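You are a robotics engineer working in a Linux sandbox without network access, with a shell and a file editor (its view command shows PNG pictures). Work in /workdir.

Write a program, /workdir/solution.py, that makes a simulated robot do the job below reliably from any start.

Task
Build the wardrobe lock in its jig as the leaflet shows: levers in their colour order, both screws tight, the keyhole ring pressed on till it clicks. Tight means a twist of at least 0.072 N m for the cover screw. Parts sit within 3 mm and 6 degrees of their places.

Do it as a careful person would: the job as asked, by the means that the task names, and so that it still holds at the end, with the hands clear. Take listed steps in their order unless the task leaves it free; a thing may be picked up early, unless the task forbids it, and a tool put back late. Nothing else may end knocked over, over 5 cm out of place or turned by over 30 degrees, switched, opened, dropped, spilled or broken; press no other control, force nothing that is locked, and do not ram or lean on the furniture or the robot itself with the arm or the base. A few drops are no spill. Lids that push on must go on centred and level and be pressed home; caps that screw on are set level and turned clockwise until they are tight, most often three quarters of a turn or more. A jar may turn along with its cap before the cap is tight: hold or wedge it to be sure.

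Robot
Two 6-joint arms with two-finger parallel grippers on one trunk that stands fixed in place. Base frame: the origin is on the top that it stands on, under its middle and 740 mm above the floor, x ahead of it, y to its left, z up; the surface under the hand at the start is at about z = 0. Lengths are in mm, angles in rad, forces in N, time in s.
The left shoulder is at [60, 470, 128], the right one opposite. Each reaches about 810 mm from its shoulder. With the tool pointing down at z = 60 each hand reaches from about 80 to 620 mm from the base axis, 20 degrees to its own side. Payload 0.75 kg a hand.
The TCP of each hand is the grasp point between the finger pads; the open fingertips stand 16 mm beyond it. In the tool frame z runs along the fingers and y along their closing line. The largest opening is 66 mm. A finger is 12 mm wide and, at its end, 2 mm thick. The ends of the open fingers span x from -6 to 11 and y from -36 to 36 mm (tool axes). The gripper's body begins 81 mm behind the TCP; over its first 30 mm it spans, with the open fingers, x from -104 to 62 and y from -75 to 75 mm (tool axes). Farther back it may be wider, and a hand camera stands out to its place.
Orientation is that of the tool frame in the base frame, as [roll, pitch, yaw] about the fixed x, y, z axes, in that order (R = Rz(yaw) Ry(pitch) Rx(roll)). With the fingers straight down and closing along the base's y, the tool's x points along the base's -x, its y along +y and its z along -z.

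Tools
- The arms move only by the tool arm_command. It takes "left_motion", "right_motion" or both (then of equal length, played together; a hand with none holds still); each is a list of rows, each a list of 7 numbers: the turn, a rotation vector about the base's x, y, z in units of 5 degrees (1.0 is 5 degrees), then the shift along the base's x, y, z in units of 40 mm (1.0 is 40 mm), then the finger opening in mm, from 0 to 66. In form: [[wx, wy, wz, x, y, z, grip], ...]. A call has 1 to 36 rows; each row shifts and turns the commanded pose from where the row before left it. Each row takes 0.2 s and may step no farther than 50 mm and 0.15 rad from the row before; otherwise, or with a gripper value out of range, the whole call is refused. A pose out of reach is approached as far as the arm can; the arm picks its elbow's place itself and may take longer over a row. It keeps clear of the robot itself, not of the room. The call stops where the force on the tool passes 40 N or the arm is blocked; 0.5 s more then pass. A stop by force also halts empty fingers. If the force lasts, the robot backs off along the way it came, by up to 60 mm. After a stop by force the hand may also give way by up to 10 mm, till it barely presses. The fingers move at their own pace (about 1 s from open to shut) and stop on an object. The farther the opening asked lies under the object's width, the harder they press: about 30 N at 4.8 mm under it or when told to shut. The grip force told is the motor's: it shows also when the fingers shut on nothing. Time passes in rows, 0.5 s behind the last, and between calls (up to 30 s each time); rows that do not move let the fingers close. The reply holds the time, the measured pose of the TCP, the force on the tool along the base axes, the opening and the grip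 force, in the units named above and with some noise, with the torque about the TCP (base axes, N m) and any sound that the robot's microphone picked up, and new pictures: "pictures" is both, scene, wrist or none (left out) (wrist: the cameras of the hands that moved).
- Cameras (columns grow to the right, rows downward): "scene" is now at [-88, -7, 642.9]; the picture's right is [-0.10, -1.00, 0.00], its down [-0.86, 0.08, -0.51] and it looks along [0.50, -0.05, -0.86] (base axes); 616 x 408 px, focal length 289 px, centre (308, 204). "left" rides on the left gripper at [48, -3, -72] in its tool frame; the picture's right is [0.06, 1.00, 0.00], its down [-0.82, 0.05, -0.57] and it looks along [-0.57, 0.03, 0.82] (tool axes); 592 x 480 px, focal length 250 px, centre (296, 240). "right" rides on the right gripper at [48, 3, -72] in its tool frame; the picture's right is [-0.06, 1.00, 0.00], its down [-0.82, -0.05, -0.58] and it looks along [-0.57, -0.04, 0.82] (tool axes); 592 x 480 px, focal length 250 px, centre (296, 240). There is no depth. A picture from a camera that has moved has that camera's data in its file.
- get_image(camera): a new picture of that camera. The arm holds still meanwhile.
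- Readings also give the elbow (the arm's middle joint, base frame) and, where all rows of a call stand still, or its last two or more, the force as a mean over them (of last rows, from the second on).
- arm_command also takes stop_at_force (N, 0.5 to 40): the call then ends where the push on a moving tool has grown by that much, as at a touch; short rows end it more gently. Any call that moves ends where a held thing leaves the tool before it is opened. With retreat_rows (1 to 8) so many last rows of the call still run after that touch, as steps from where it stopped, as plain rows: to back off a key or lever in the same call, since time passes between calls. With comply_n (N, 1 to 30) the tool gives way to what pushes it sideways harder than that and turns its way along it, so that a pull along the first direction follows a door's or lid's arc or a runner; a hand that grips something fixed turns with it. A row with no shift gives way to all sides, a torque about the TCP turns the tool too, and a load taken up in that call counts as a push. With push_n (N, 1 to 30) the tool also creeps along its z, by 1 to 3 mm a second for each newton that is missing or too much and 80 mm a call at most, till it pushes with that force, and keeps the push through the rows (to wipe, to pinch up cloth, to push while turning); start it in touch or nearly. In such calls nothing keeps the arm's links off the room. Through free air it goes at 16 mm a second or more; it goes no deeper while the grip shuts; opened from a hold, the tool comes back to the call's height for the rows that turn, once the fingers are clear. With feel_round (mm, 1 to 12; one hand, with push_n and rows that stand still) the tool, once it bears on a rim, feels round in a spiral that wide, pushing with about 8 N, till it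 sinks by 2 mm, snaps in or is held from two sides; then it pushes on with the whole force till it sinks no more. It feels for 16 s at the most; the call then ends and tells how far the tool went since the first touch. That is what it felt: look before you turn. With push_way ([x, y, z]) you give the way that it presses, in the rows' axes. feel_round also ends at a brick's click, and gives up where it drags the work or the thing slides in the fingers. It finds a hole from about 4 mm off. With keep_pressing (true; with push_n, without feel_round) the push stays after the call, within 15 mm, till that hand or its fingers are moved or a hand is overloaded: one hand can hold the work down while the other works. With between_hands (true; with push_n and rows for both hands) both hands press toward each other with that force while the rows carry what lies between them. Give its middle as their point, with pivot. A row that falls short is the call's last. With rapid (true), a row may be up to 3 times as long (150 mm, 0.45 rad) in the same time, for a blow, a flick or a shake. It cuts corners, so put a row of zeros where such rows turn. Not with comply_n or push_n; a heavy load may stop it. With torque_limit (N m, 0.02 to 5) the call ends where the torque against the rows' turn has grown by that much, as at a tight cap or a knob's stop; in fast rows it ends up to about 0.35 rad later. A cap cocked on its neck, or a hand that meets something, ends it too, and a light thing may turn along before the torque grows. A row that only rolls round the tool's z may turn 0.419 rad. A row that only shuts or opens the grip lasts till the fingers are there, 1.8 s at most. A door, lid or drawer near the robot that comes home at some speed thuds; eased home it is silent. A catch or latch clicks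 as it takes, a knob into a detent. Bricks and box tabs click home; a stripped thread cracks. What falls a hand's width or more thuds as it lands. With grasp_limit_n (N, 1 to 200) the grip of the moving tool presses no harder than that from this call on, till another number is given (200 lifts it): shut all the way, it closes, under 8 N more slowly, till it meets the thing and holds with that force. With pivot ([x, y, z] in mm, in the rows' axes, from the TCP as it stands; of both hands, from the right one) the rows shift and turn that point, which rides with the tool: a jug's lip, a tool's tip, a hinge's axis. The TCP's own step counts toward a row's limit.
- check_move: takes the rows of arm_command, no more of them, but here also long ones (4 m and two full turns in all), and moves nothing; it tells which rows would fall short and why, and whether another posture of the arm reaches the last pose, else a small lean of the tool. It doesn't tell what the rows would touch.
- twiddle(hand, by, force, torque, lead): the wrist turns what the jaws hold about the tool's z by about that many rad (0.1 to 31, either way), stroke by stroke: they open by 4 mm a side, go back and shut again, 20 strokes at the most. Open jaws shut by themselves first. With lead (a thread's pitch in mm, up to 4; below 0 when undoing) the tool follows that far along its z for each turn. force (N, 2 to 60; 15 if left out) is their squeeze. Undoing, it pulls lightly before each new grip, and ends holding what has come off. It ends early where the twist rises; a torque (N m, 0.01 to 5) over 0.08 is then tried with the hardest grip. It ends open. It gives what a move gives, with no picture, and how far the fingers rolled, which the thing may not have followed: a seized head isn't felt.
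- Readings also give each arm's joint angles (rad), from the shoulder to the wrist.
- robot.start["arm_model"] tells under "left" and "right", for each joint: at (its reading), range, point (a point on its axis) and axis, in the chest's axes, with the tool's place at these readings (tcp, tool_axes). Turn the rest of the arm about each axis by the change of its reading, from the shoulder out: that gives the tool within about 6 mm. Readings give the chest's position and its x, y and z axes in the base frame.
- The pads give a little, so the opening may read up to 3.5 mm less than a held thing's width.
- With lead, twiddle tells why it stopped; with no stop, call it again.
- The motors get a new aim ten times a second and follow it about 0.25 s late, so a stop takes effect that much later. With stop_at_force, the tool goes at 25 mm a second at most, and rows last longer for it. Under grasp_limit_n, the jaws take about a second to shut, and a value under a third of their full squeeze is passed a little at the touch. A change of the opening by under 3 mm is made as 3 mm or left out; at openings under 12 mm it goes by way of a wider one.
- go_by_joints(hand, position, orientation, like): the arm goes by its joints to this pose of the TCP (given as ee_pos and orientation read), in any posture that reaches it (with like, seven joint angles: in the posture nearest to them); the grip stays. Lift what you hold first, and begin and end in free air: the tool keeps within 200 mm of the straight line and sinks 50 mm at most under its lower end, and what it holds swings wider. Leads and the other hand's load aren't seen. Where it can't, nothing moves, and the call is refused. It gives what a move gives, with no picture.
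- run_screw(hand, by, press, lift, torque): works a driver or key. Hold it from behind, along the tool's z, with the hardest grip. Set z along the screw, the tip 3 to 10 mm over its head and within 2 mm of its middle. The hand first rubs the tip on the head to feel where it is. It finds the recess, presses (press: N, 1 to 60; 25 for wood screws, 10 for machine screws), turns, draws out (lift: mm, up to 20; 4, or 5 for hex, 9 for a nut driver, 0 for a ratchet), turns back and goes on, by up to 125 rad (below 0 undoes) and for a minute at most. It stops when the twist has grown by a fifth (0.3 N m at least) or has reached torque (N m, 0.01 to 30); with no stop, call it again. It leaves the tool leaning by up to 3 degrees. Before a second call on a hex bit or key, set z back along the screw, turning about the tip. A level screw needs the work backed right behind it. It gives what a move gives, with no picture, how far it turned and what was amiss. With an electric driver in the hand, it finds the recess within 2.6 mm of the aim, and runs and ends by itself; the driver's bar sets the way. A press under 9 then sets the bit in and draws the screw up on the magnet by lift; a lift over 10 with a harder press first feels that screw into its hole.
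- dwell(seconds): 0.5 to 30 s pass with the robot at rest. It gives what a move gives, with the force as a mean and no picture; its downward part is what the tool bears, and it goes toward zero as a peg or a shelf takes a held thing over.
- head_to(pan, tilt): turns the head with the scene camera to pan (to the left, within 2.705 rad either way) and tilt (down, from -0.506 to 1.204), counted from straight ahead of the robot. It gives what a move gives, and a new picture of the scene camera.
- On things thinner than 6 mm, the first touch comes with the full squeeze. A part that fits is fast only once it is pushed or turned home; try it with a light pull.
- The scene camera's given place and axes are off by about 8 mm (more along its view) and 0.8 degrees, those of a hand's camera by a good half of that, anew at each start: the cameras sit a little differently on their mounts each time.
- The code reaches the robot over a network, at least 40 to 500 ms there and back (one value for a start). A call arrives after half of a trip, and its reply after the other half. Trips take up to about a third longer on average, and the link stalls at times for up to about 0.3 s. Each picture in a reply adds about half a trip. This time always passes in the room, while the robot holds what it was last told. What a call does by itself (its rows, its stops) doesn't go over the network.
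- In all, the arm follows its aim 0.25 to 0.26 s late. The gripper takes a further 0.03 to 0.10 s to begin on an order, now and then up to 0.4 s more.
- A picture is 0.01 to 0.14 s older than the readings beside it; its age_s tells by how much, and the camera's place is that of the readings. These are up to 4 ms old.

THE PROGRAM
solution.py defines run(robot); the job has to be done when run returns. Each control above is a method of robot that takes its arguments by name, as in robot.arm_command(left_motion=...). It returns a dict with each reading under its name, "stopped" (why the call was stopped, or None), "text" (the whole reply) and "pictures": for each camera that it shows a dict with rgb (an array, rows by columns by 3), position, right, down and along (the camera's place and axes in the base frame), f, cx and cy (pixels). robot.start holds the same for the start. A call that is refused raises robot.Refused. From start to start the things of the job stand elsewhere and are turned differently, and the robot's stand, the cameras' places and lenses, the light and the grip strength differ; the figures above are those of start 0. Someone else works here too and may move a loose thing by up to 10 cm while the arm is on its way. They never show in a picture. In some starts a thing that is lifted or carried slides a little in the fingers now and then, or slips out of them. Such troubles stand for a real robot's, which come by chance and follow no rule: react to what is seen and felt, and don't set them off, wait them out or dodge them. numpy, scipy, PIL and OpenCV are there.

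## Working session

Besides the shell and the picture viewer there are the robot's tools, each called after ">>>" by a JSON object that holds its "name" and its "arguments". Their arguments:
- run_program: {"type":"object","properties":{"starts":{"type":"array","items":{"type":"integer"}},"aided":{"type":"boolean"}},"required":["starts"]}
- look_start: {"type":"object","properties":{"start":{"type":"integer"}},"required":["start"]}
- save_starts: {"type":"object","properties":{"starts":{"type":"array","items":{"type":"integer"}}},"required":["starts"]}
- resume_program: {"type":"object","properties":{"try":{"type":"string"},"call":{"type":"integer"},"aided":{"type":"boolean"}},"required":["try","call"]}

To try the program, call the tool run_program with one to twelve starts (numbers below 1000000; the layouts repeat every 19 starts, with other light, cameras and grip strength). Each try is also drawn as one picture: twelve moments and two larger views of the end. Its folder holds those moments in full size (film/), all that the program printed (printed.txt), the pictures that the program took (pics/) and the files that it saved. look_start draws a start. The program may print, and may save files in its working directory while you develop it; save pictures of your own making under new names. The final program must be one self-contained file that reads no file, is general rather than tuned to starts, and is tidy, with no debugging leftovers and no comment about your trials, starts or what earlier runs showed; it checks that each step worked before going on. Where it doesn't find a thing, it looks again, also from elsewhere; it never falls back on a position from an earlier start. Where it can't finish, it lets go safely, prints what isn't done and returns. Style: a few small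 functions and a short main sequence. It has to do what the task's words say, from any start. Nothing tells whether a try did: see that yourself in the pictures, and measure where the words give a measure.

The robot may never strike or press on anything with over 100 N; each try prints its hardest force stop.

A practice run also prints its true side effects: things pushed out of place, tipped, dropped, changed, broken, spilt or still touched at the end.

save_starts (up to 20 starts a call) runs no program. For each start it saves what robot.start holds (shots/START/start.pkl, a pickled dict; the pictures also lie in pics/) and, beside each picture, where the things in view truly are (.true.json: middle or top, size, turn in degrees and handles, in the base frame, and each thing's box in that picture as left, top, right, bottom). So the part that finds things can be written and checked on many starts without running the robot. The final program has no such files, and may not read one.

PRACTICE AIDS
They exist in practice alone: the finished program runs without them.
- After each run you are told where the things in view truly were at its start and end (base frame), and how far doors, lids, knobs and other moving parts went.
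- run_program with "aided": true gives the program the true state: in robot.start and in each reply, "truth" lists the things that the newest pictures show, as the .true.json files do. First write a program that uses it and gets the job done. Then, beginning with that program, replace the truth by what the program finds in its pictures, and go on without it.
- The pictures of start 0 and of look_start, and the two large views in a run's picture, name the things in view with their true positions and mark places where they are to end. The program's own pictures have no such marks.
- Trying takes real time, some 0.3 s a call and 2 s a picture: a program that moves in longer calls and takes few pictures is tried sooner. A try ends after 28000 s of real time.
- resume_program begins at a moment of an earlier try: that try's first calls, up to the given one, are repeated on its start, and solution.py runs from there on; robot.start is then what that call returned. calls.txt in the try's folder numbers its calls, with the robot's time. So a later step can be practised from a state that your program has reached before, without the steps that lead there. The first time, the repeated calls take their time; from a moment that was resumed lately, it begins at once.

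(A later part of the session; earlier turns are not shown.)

```bash
cd /workdir && cat build.sh exp.py hooks.py n.sh; cat dev.py ds.py
```

```text
#!/bin/bash
# build.sh [extra files...]
cd /workdir; cat src/*.py "$@" > solution.py; python -c "import ast;ast.parse(open('/workdir/solution.py').read())"; wc -l solution.py


def run(robot):
    bench = Bench(robot); LOG['bench'] = bench
    parts = list_parts()
    LOG['variant'] = int(abs(robot.start['left_ee_pos'][0]) * 10) % 3 == 1; note('variant', LOG['variant'])
    bench.clear(); calibrate(bench); survey(bench); checkpoint(bench, 'survey')
    for part in [parts[i] for i in (0, 2, 10, 11, 12)]:
        if part is parts[11]: survey(bench)
        bench.built[part] = install(bench, part)
        if part.shape is SCREW: run_down(bench, part)
        checkpoint(bench, part.name)
    tighten(bench, parts[11:13])
    bench.clear()


# ---- development hooks
import pickle, time, traceback, os
np.set_printoptions(precision=1, suppress=True, linewidth=170)
LOG = dict(looks=[], truth={}, notes=[], marks={}, moves=[])
CALLS = [0]
def note(*a):
    line = '%d/%d ' % (CALLS[0], len(LOG['looks']) - 1) + ' '.join('%.2f' % x if isinstance(x, float) else str(np.array(x) if isinstance(x, list) else x) for x in a)
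    LOG['notes'].append(line)
def _truths(part):
    key = {'case': 'lock case', 'bolt': 'lock bolt', 'cover': 'lock cover', 'screwdriver': 'cross screwdriver'}.get(part.name, 'cover screw' if 'screw' in part.name else part.name.replace(' lever', ' lock lever'))
    return [t for t in LOG.get('now') or [] if t['name'] == key]
def true(part): return [(t['centre'], t['yaw'], t['tilt']) for t in _truths(part)].__repr__().replace('.0', '')
def err(part, T):
    p = part.shape.points; c = apply(T, (p.min(0) + p.max(0)) / 2 + [0, 0, -1 if part.shape is COVER or 'lever' in part.name else 0])
    return min([c - t['centre'] for t in _truths(part)], key=norm, default=c)
def state(bench):
    return dict(jig=bench.jig, leaflets=bench.leaflets, built={p.name: T for p, T in bench.built.items()},
                arms=[(a.offsets, a.mount, a.aim, a.opening) for a in bench.arms], views=[v.index for v in bench.views], call=CALLS[0])
def checkpoint(bench, name):
    LOG['marks'][name] = state(bench); note('==== done', name)
class Spy:
    def __init__(s, robot): s._r = robot; s.start = robot.start; s.Refused = robot.Refused; s.note(robot.start)
    def note(s, r):
        if r.get('pictures') and 'truth' in r: LOG['now'] = r['truth']
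    def __getattr__(s, name):
        def call(**k):
            r = getattr(s._r, name)(**k); CALLS[0] += 1; s.note(r)
            if r['stopped'] or 'out of reach' in r['text']: note('   !!', name, r['stopped'], [l for l in r['text'].split('\n') if 'out of reach' in l].__repr__())
            for l in r['text'].split('\n'):
                if l.startswith(('sound', 'heard')) or 'microphone' in l: note('   ))', l)
            return r
        return call
def restore(robot, run, mark, parts):
    L = pickle.load(open('/workdir/runs/%s/log.pkl' % run, 'rb')); S = L['marks'][mark]
    b = Bench(SimpleNamespace(start=L['start'])); b.robot = robot; b.jig, b.leaflets = S['jig'], S['leaflets']
    LOG['start'] = L['start']; CALLS[0] = S['call']
    for a, (a.offsets, a.mount, a.aim, a.opening) in [(a, x) for a, x in zip(b.arms, S['arms'])]: a.robot, a.reply = robot, robot.start
    b.built = {p: S['built'][p.name] for p in parts if p.name in S['built']}
    for i in S['views']:
        l = L['looks'][i]; LOG['looks'].append(l)
        v = View(dict(rgb=cv2.imdecode(l['jpg'], 1), f=l['f'], cx=296, cy=240, right=[1, 0, 0], down=[0, 1, 0], along=[0, 0, 1], position=[0, 0, 0]), l['camera'])
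        mask_fingers(v, l['tool'], l['width']); v.index = len(LOG['looks']) - 1; b.views.append(v)
    return b
_look = Arm.look
def look(self):
    v = _look(self)
    LOG['looks'].append(dict(h=self.hand, call=CALLS[0], jpg=cv2.imencode('.jpg', self.picture['rgb'], [cv2.IMWRITE_JPEG_QUALITY, 96, cv2.IMWRITE_JPEG_SAMPLING_FACTOR, cv2.IMWRITE_JPEG_SAMPLING_FACTOR_444])[1], f=self.picture['f'], camera=v.camera, tool=self.tool, width=self.width, truth=LOG.get('now')))
    v.index = len(LOG['looks']) - 1
    return v
Arm.look = look
_send = Arm.send
def send(self, rows, **k):
    aim = self.aim.copy(); ok = _send(self, rows, **k); r = self.reply
    LOG['moves'].append((CALLS[0], self.hand, ok and 'push_n' not in k, aim, self.read, r[self.hand + '_contact_force'], r[self.hand + '_wrist_torque'], self.width, r[self.hand + '_grasp_force']))
    return ok
Arm.send = send
_run = run
def run(robot):
    t = time.process_time(); LOG['start'] = robot.start
    try: _run(Spy(robot))
    except Exception: print(traceback.format_exc()[-400:])
    print('cpu %.0f' % (time.process_time() - t), 'looks', len(LOG['looks']), 'calls', CALLS[0])
    if 'bench' in LOG: LOG['end'] = state(LOG.pop('bench'))
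    pickle.dump(LOG, open('log.pkl', 'wb')); open('notes.txt', 'w').write('\n'.join(LOG['notes']) + '\n')
def screws(): return str([(t['centre'], t['yaw'], t['tilt']) for t in LOG.get('now') or [] if 'screw' in t['name'] and 'cross' not in t['name'] and t['centre'][2] > 20]).replace('.0', '')
def extra(r): return ' | '.join(l for l in r['text'].split('\n') if not l.startswith(('time_s', 'left_', 'right_', 'chest', 'head', 'left joints', 'right joints')))
def tw(T): return to_twist(T) * [1, 1, 1, 57.3, 57.3, 57.3]
#!/bin/bash
# n.sh run from-pattern [exclude] [count]
awk "/$2/{f=1} f" runs/$1/notes.txt | grep -v "${3:-XXXX}" | sed 's/  */ /g; s/\[ /[/g; s/ \]/]/g; s/stopped in row.*the torque grew.*/TQ/; s/the force on the tool passed its limit at/FORCE/; s/(the readings are from.*//; s/approached as far as the arm can//' | cut -c1-170 | head -${4:-1000}
import glob,pickle,sys,json,time
for _f in sorted(glob.glob('/workdir/src/*.py')):
    exec(compile(open(_f).read(),_f,'exec'))
from ds import *
np.set_printoptions(precision=2,suppress=True,linewidth=160)
def overlay(view,items,s=3,box=None,others=(),label=None,margin=15):
    im=view.rgb; allp=[]
    for shape,T in items:
        P,t=visible_edges(view,shape,T,others)
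        if len(P): allp.append(view.project(apply(T,P)))
    allp=np.vstack(allp) if allp else np.array([[0,0],[591,479.]])
    if box is None:
        x0,y0=np.maximum(allp.min(0)-margin,0).astype(int); x1,y1=np.minimum(allp.max(0)+margin,im.shape[1::-1]).astype(int)
    else: x0,y0,x1,y1=box
    if s>20: s=s/max(x1-x0,y1-y0)
    c=crop(im,x0,y0,x1,y1,s,label,0,0.7)
    for u,v in allp:
        cv2.circle(c,(int((u-x0+.5)*s*16-8),int((v-y0+.5)*s*16-8)),12,(255,0,0),-1,cv2.LINE_AA,4)
    return c
def bundle(make,params,free,obs,iters=8,reaches=(3,2,1.5,1,1,.8,.7,.7),psig=1.0):
    """obs: list of [view,T]; refines params and poses"""
    p0=dict(params)
    for it in range(iters):
        reach=reaches[min(it,len(reaches)-1)]
        sh=make(params); eps=1e-4
        shs=[make({**params,k:params[k]+eps}) for k in free]
        n=len(free); H=np.eye(n)/psig**2; g=np.array([p0[k]-params[k] for k in free])/psig**2
        back=[];sc=[]
        for o in obs:
            view,T=o[:2]
            f=fit_edges([view],sh,T,spread(10,10,5,5),reaches=(reach,reach)); T=o[1]=f.T; sc.append(f.score)
            eye=apply(inv(T),view.eye); P,t=sh.edges(eye)
            keep=view.sees(apply(T,P))&(norm(np.cross(t,unit(P-eye)),axis=1)>.25)&~sh.hides(P,eye)
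            off,st,J=edge_terms(view,P[keep],t[keep],T,reach)
            K=[]
            for s2 in shs:
                P2,_=s2.edges(eye)
                K.append(((P2-P)[keep]/eps*J[:,:3]).sum(1) if len(P2)==len(P) else np.zeros(keep.sum()))
            K=np.array(K).T; w=st/(1+(off/(.6*reach))**2)**2
            A=J.T*w@J+np.diag(1/spread(10,10,5,5)**2); B=J.T*w@K
            H+=K.T*w@K-B.T@np.linalg.solve(A,B); g+=K.T@(w*off)-B.T@np.linalg.solve(A,J.T@(w*off))
            back.append((A,B,J.T@(w*off)))
        d=np.linalg.solve(H,g)
        for k,x in zip(free,d): params[k]+=x
        for o,(A,B,b) in zip(obs,back): o[1]=o[1]@from_twist(np.linalg.solve(A,b-B@d))
    print('scores',np.array(sc)); sd=np.sqrt(np.diag(inv(H)))
    print(', '.join(f'{k}={params[k]:.2f}({s:.2f})' for k,s in zip(free,sd)))
    return params
def rough_mask(view):
    g=cv2.GaussianBlur(view.rgb.astype('f4').max(2),(0,0),1)
    m=np.zeros(g.shape,'u1')
    cv2.fillPoly(m,[np.array([[0,215],[215,175],[222,215],[140,480],[0,480]]),np.array([[592,225],[365,180],[358,220],[440,480],[592,480]])],1)
    view.free=1-m
    return view
def multi(v,sh,T,r=8,n=1,sig=spread(8,6,3,4),reaches=(10,7,5,4,3,2,1.5,1.5),yaws=(0,)):
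    best=None
    for dx in np.linspace(-r,r,2*n+1):
      for dy in np.linspace(-r,r,2*n+1):
       for a in yaws:
        f=fit_edges([v],sh,shift(dx,dy,0)@T@turn('z',a),sig,reaches=reaches)
        if best is None or f.score>best.score: best=f
    return best
def V(r): return rough_mask(View(r['pictures'][r['h']]))
def toolT(r,h): return pose(r[h+'_ee_pos'],Rotation.from_euler('xyz',r[h+'_orientation']).as_matrix())
def nominal(r,h): return inv(toolT(r,h))@View(r['pictures'][h]).camera
def HV(r,mount,h=None,tool=None):
    h=h or r['h']; tool=toolT(r,h) if tool is None else tool
    v=View(r['pictures'][h],tool@mount); mask_fingers(v,tool,r[h+'_width']); return v
JIGS={0:(300,-80),1:(200,20),2:(250,-80),3:(250,-30),4:(200,20),5:(250,-30),6:(250,-30),7:(250,-30),8:(250,-130),9:(250,-30),10:(300,20),11:(300,20),12:(300,-80),13:(200,20),14:(200,20),15:(250,20),16:(300,-80),17:(250,-130),18:(250,20)}
RUNS=sorted(glob.glob('/workdir/runs/01[23]_start*'))
def look_view(l):
    rgb=cv2.imdecode(l['jpg'],1)
    v=View(dict(rgb=rgb,f=l['f'],cx=296,cy=240,right=[1,0,0],down=[0,1,0],along=[0,0,1],position=[0,0,0]),l['camera'])
    mask_fingers(v,l['tool'],l['width']); v.tool=l['tool']; v.h=l['h']; return v
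def LD(run): return pickle.load(open(run+'/log.pkl','rb'))
def note(*a): pass
def err(*a): pass
def true(*a): pass
def bench_of(run,mark='end'):
    L=LD('/workdir/runs/'+run); S=L['end'] if mark=='end' else L['marks'][mark]; P={p.name:p for p in list_parts()}
    b=Bench(SimpleNamespace(start=L['start'])); b.jig,b.leaflets=S['jig'],S['leaflets']
    for a,x in zip(b.arms,S['arms']): a.offsets,a.mount,a.aim,a.opening=x
    b.built={P[n]:T for n,T in S['built'].items()}
    return b,L,P
def show(run,idx,cols=4,s=.8,box=None):
    L=LD('/workdir/runs/'+run); ims=[]
    for i in idx:
        im=cv2.imdecode(L['looks'][i]['jpg'],1); x0,y0,x1,y1=box or (0,0,592,480)
        ims.append(crop(im,x0,y0,x1,y1,s,i,0))
    return ims
import pickle,numpy as np,cv2
def load(run):
    return pickle.load(open(f'runs/{run}/log.pkl','rb'))
def img(r): return r['pictures'][r['h']]['rgb']
def grid(ims,cols,out='v/a.png'):
    H=max(i.shape[0] for i in ims); W=max(i.shape[1] for i in ims)
    rows=(len(ims)+cols-1)//cols
    M=np.zeros((rows*H,cols*W,3),np.uint8)
    for k,i in enumerate(ims): M[k//cols*H:k//cols*H+i.shape[0],k%cols*W:k%cols*W+i.shape[1]]=i
    cv2.imwrite(out,M[:,:,::-1])
def crop(im,x0,y0,x1,y1,s,label=None,ticks=20,gamma=0.75):
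    c=cv2.resize(im[y0:y1,x0:x1],None,fx=s,fy=s,interpolation=cv2.INTER_CUBIC)
    c=(255*(c/255.)**gamma).astype(np.uint8)
    if ticks:
        for x in range(-(-x0//ticks)*ticks,x1,ticks):
            X=int((x-x0+.5)*s); cv2.line(c,(X,0),(X,6),(0,255,255),1); cv2.putText(c,str(x),(X-10,16),0,0.33,(0,255,255),1)
        for y in range(-(-y0//ticks)*ticks,y1,ticks):
            Y=int((y-y0+.5)*s); cv2.line(c,(0,Y),(6,Y),(0,255,255),1); cv2.putText(c,str(y),(8,Y+3),0,0.33,(0,255,255),1)
    if label is not None: cv2.putText(c,str(label),(35,35),0,0.6,(255,255,0),2)
    return c
def camT(p):
    T=np.eye(4); T[:3,:3]=np.array([p['right'],p['down'],p['along']]).T; T[:3,3]=p['position']; return T
def rect(im,Tco,f,z,x0,x1,y0,y1,s,step=10,label=None):
    # Tco: object->camera ; output x right, y up
    xs=x0+(np.arange(int((x1-x0)*s))+.5)/s; ys=y1-(np.arange(int((y1-y0)*s))+.5)/s
    X,Y=np.meshgrid(xs,ys); P=np.stack([X,Y,X*0+z],-1)@Tco[:3,:3].T+Tco[:3,3]
    u=P[...,0]/P[...,2]*f+im.shape[1]/2-.5; v=P[...,1]/P[...,2]*f+im.shape[0]/2-.5
    c=cv2.remap(im,u.astype('f4'),v.astype('f4'),cv2.INTER_CUBIC)
    c=(255*(c/255.)**0.75).astype(np.uint8)
    if step:
      for x in range(-(-x0//step)*step,x1,step):
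        cv2.putText(c,str(x),(int((x-x0)*s)-8,12),0,0.35,(0,255,255),1)
        for y in range(-(-y0//step)*step,y1,step):
            cv2.circle(c,(int((x-x0)*s),int((y1-y)*s)),1,(255,0,255),-1)
      for y in range(-(-y0//step)*step,y1,step): cv2.putText(c,str(y),(0,int((y1-y)*s)+4),0,0.35,(0,255,255),1)
    if label is not None: cv2.putText(c,str(label),(35,35),0,0.6,(255,255,0),2)
    return c
def T4(p,yaw=0):
    a=np.radians(yaw); T=np.eye(4); T[:2,:2]=[[np.cos(a),-np.sin(a)],[np.sin(a),np.cos(a)]]; T[:3,3]=p; return T
```

```bash
cd /workdir && cp -r src src_ctx7 && cat sub.py; grep -h -B3 -A6 "left the tool" runs/04[0-3]*/notes.txt | cut -c1-190 | head -150
```

```text
def sub(f,a,b,n=1):
    f='/workdir/'+f
    s=open(f).read(); assert a in s,(f,a); open(f,'w').write(s.replace(a,b,n))
300/82   settle 2 [-0.  -0.1  0.4]
301/83  held 0.67 36 [ 0.1  0.2  0.2  0.9 -0.4 -0.3]
301/83  miss [0.5 0.3 9.7]
304/83    !! arm_command stopped in row 6 (right hand): the held thing left the tool; the commanded pose is now the measured one []
305/84  held 0.03 18 [ 0. -0.  0.  0. -0. -0.]
310/85 seated 0.24 0.24 [-0.8  0.7  5.5] [0.2 0.2 0. ] [([352, -147, 15], 99, 71)]
315/87 inspect second screw 0.65 0.35 [175.9 117.4  -0.6]
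320/89 inspect second screw 0.68 0.18 [ 449.  -192.7   11.5]
348/101 inspect second screw 0.71 0.53 [-2.9 -1.7 -0.9]
348/101  plan right 2.01 40.00
--
223/61  hover 0.72 46 [-0.6 -0.2 -0. ]
224/61   settle 1 [-0.  -0.3  0.8]
230/61  grip 2.62 7.50 [ 1.4 -1.1 -2.7]
231/61    !! arm_command stopped in row 4 (left hand): the held thing left the tool; the commanded pose is now the measured one []
236/63 again first screw 0.66 [ 5.   0.7 -0.9]
236/63  plan left 10.88 -65.00
238/64  hover 0.65 47 [ 1.6 -0.9  0. ]
240/64   settle 2 [-0.7 -0.  -0.2]
249/66 again first screw 0.71 [ 5.1  0.6 -0.1]
249/66  plan right 11.63 60.00
--
424/112   eased 0.30
425/113     [([230, 62, 38], -19, 43)]
425/113  lower 0 0.30 [ 1.2 -1.7] [ -5.4 -12.4   1. ]
426/113    !! arm_command stopped in row 1 (right hand): the held thing left the tool; the commanded pose is now the measured one []
430/114 seated 0.42 0.42 [ 0.4 -1.   4. ] [ 0.3 -0.   0. ] [([346, 106, 4], -171, 75), ([232, 62, 38], -20, 37)]
430/114  plan left 0.00 -0.00
433/115  hover 0.70 61 [-5.9  4.4  0. ]
434/115   settle 1 [-0.1 -0.2  0.9]
437/115  grip -0.92 0.00 [-0.3  0.  -0.8]
443/117 again first screw 0.24 [-34.5  14.3 -33.4]
--
69/25  hover 0.85 640 [-0.4  0.3  0.1]
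70/25   settle 1 [ 0.4 -0.3  0.1]
74/25  grip 0.36 57.10 [ 1.5 -1.4 -1.3]
76/25    !! arm_command stopped in row 1 (right hand): the held thing left the tool; the commanded pose is now the measured one []
77/26  held 0.17 327 [-9.7  0.6  1.3  0.3 23.9 -0.6]
82/27 seated 0.09 0.07 [-0.5 -0.9  0.2] [-0.5 -0.  -1.3] [([79, -140, 15], 21, 0)]
86/29 inspect case 0.88 0.84 [2.2 0.4 0.1]
86/29  plan right 0.15 -0.00
88/30  hover 0.84 641 [ 0.  -0.3  0.3]
91/30   settle 3 [ 0.5 -0.9  1.2]
--
159/43  grip -0.05 56.90 [ 0.6 -0.3  0. ]
162/44  held 0.88 246 [-0.   0.1  0.2  0.  -0.1 -0.3]
162/44  miss [-1.4 -1.3 19.8 -1.6 -1.4 19.9]
163/44    !! arm_command stopped in row 9 (right hand): the held thing left the tool; the commanded pose is now the measured one []
164/45  held 0.54 160 [ 1.9  1.7 -3.7 -8.4 11.6  1.3]
165/45    !! arm_command stopped in row 1 (right hand): the held thing left the tool; the commanded pose is now the measured one []
169/46 seated 0.91 0.91 [-1.2 -1.2  1.3] [-0.3  0.   2.5] [([253, -30, 34], -87, 0)]
169/46 ==== done cover
173/48 inspect first screw 0.63 0.31 [ -64.2 -245.3    0.7]
178/50 inspect first screw 0.68 0.68 [ 3.8 -1.9  0.9]
178/50  plan left 1.89 40.00
180/51  hover 0.28 65 [ 9.5 -0.7  0.1]
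--
65/24  hover 0.84 607 [-0.1 -0.1  0.4]
69/24   settle 4 [-0.   0.5 -0.8]
72/24  grip 0.20 57.10 [ 0.3 -1.3  0.1]
74/24    !! arm_command stopped in row 8 (right hand): the held thing left the tool; the commanded pose is now the measured one []
75/25  held 0.26 335 [-0.2  0.8 -0.2  1.2  1.  -0. ]
80/26 seated 0.17 0.12 [ 0.8 -1.3  0. ] [-0.2 -1.  -0.4] [([316, 9, 25], -91, 25)]
84/28 inspect case 0.89 0.19 [  7.9 -11.3  -1.5]
88/30 inspect case 0.41 0.22 [  72.2 -220.7    1.7]
115/42 inspect case 0.79 0.37 [ 7.   0.2 -0.7]
119/44 inspect case 0.59 0.29 [ 6.   0.4 -0.3]
--
134/38  hover 0.87 272 [0.3 0.3 0.3]
136/38   settle 2 [ 0.3 -0.9 -0.5]
139/38  grip 0.63 56.80 [ 0.1 -0.1 -0.3]
141/38    !! arm_command stopped in row 10 (right hand): the held thing left the tool; the commanded pose is now the measured one []
142/39  held 0.44 148 [-4.2  0.8 -2.8 -1.  -5.   1.2]
147/40 seated 0.79 0.79 [ 0.1  0.1 -1.2] [-0.1 -0.7  0.3] [([313, 6, 12], -90, 23)]
147/40 ==== done cover
172/51 inspect first screw 0.68 0.52 [ 0.3 -2.8  0.6]
172/51  plan left 7.90 45.00
174/52  hover 0.39 69 [-1.9 -0.6 -0.1]
--
162/52  hover 0.93 272 [ 0.1 -0.1  0.2]
163/52   settle 1 [0.3 0.1 0.6]
166/52  grip 0.44 56.90 [ 0.2 -0.4 -0.4]
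168/52    !! arm_command stopped in row 5 (right hand): the held thing left the tool; the commanded pose is now the measured one []
168/52    )) heard: thud
169/53  held 0.21 153 [-0.4  0.5 -0.3  0.3  0.3  1. ]
174/54 seated 0.79 0.79 [-0.1  0.  -2.3] [ 0.3 -0.4  0.1] [([361, -190, 20], -96, 14)]
174/54 ==== done cover
200/65 inspect first screw 0.73 0.59 [-0.2  0.1  0.8]
200/65  plan right 3.28 40.00
--
246/76  grip -0.69 7.90 [-0.8 -1.4  0.9]
249/77  held 0.63 29 [ 0.7 -0.3 -0.1 -0.2  0.2 -0. ]
249/77  miss [ 1.6 -1.6 21. ]
252/77    !! arm_command stopped in row 8 (right hand): the held thing left the tool; the commanded pose is now the measured one []
253/78  held 0.94 1 [ 0.5 -0.1 -0.1 -0.  -0.1  0. ]
258/79 seated 0.69 0.46 [-0.8  1.2  3.5] [-0.1 -0.2 -0. ] [([462, -295, 4], -47, 75), ([235, -28, 40], -25, 0)]
258/79  plan right 0.99 -0.00
260/80  hover 0.70 61 [ 0.1 -0.4 -0. ]
261/80   settle 1 [ 0.7 -0.1  0.6]
264/80  grip -0.87 7.60 [ 0.8 -1.   0.9]
--
147/40   settle 8 [-0.1  0.3  3.5]
148/41  held 0.83 246 [ 0.  -0.   0.  -0.   0.1  0. ]
148/41  miss [ 0.   0.  18.8 -0.  -0.  18.6]
149/41    !! arm_command stopped in row 5 (right hand): the held thing left the tool; the commanded pose is now the measured one []
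149/41  lower 2.30 2.85 [-14.4   2.7 -13.9   3.2] [-4.7  9.5  4.7]
154/42 seated 0.87 0.87 [1.1 0.1 0. ] [-0.1  0.3 -0.8] [([205, 20, 34], -91, 0)]
154/42 ==== done cover
181/54 inspect first screw 0.76 0.60 [ 1.9 -0.1  0.5]
181/54  plan left 2.65 40.00
183/55  hover 0.65 64 [ 0.1  0.6 -0.2]
--
419/105   settle 2 [ 0.1 -0.3  0.6]
420/106  held 0.67 35 [-0.  -0.   0.  -0.   0.1  0.2]
420/106  miss [ 1.5 -1.  14.1]
423/106    !! arm_command stopped in row 7 (right hand): the held thing left the tool; the commanded pose is now the measured one []
424/107  held 0.00 0 [ 0. -0.  0. -0.  0. -0.]
429/108 seated 0.50 0.00 [-0.6 -1.2 -0.4] [ 0.1  0.2 -0. ] [([137, 5, 4], 33, 75), ([179, 80, 19], -1, 180)]
429/108  plan left 0.00 -0.00
432/109  hover 0.53 61 [-1.2 -1.5 -0. ]
435/109   settle 3 [-0.4 -0.8 -0.8]
439/109  grip 0.14 0.00 [-0.5  2.3 -0.5]
```

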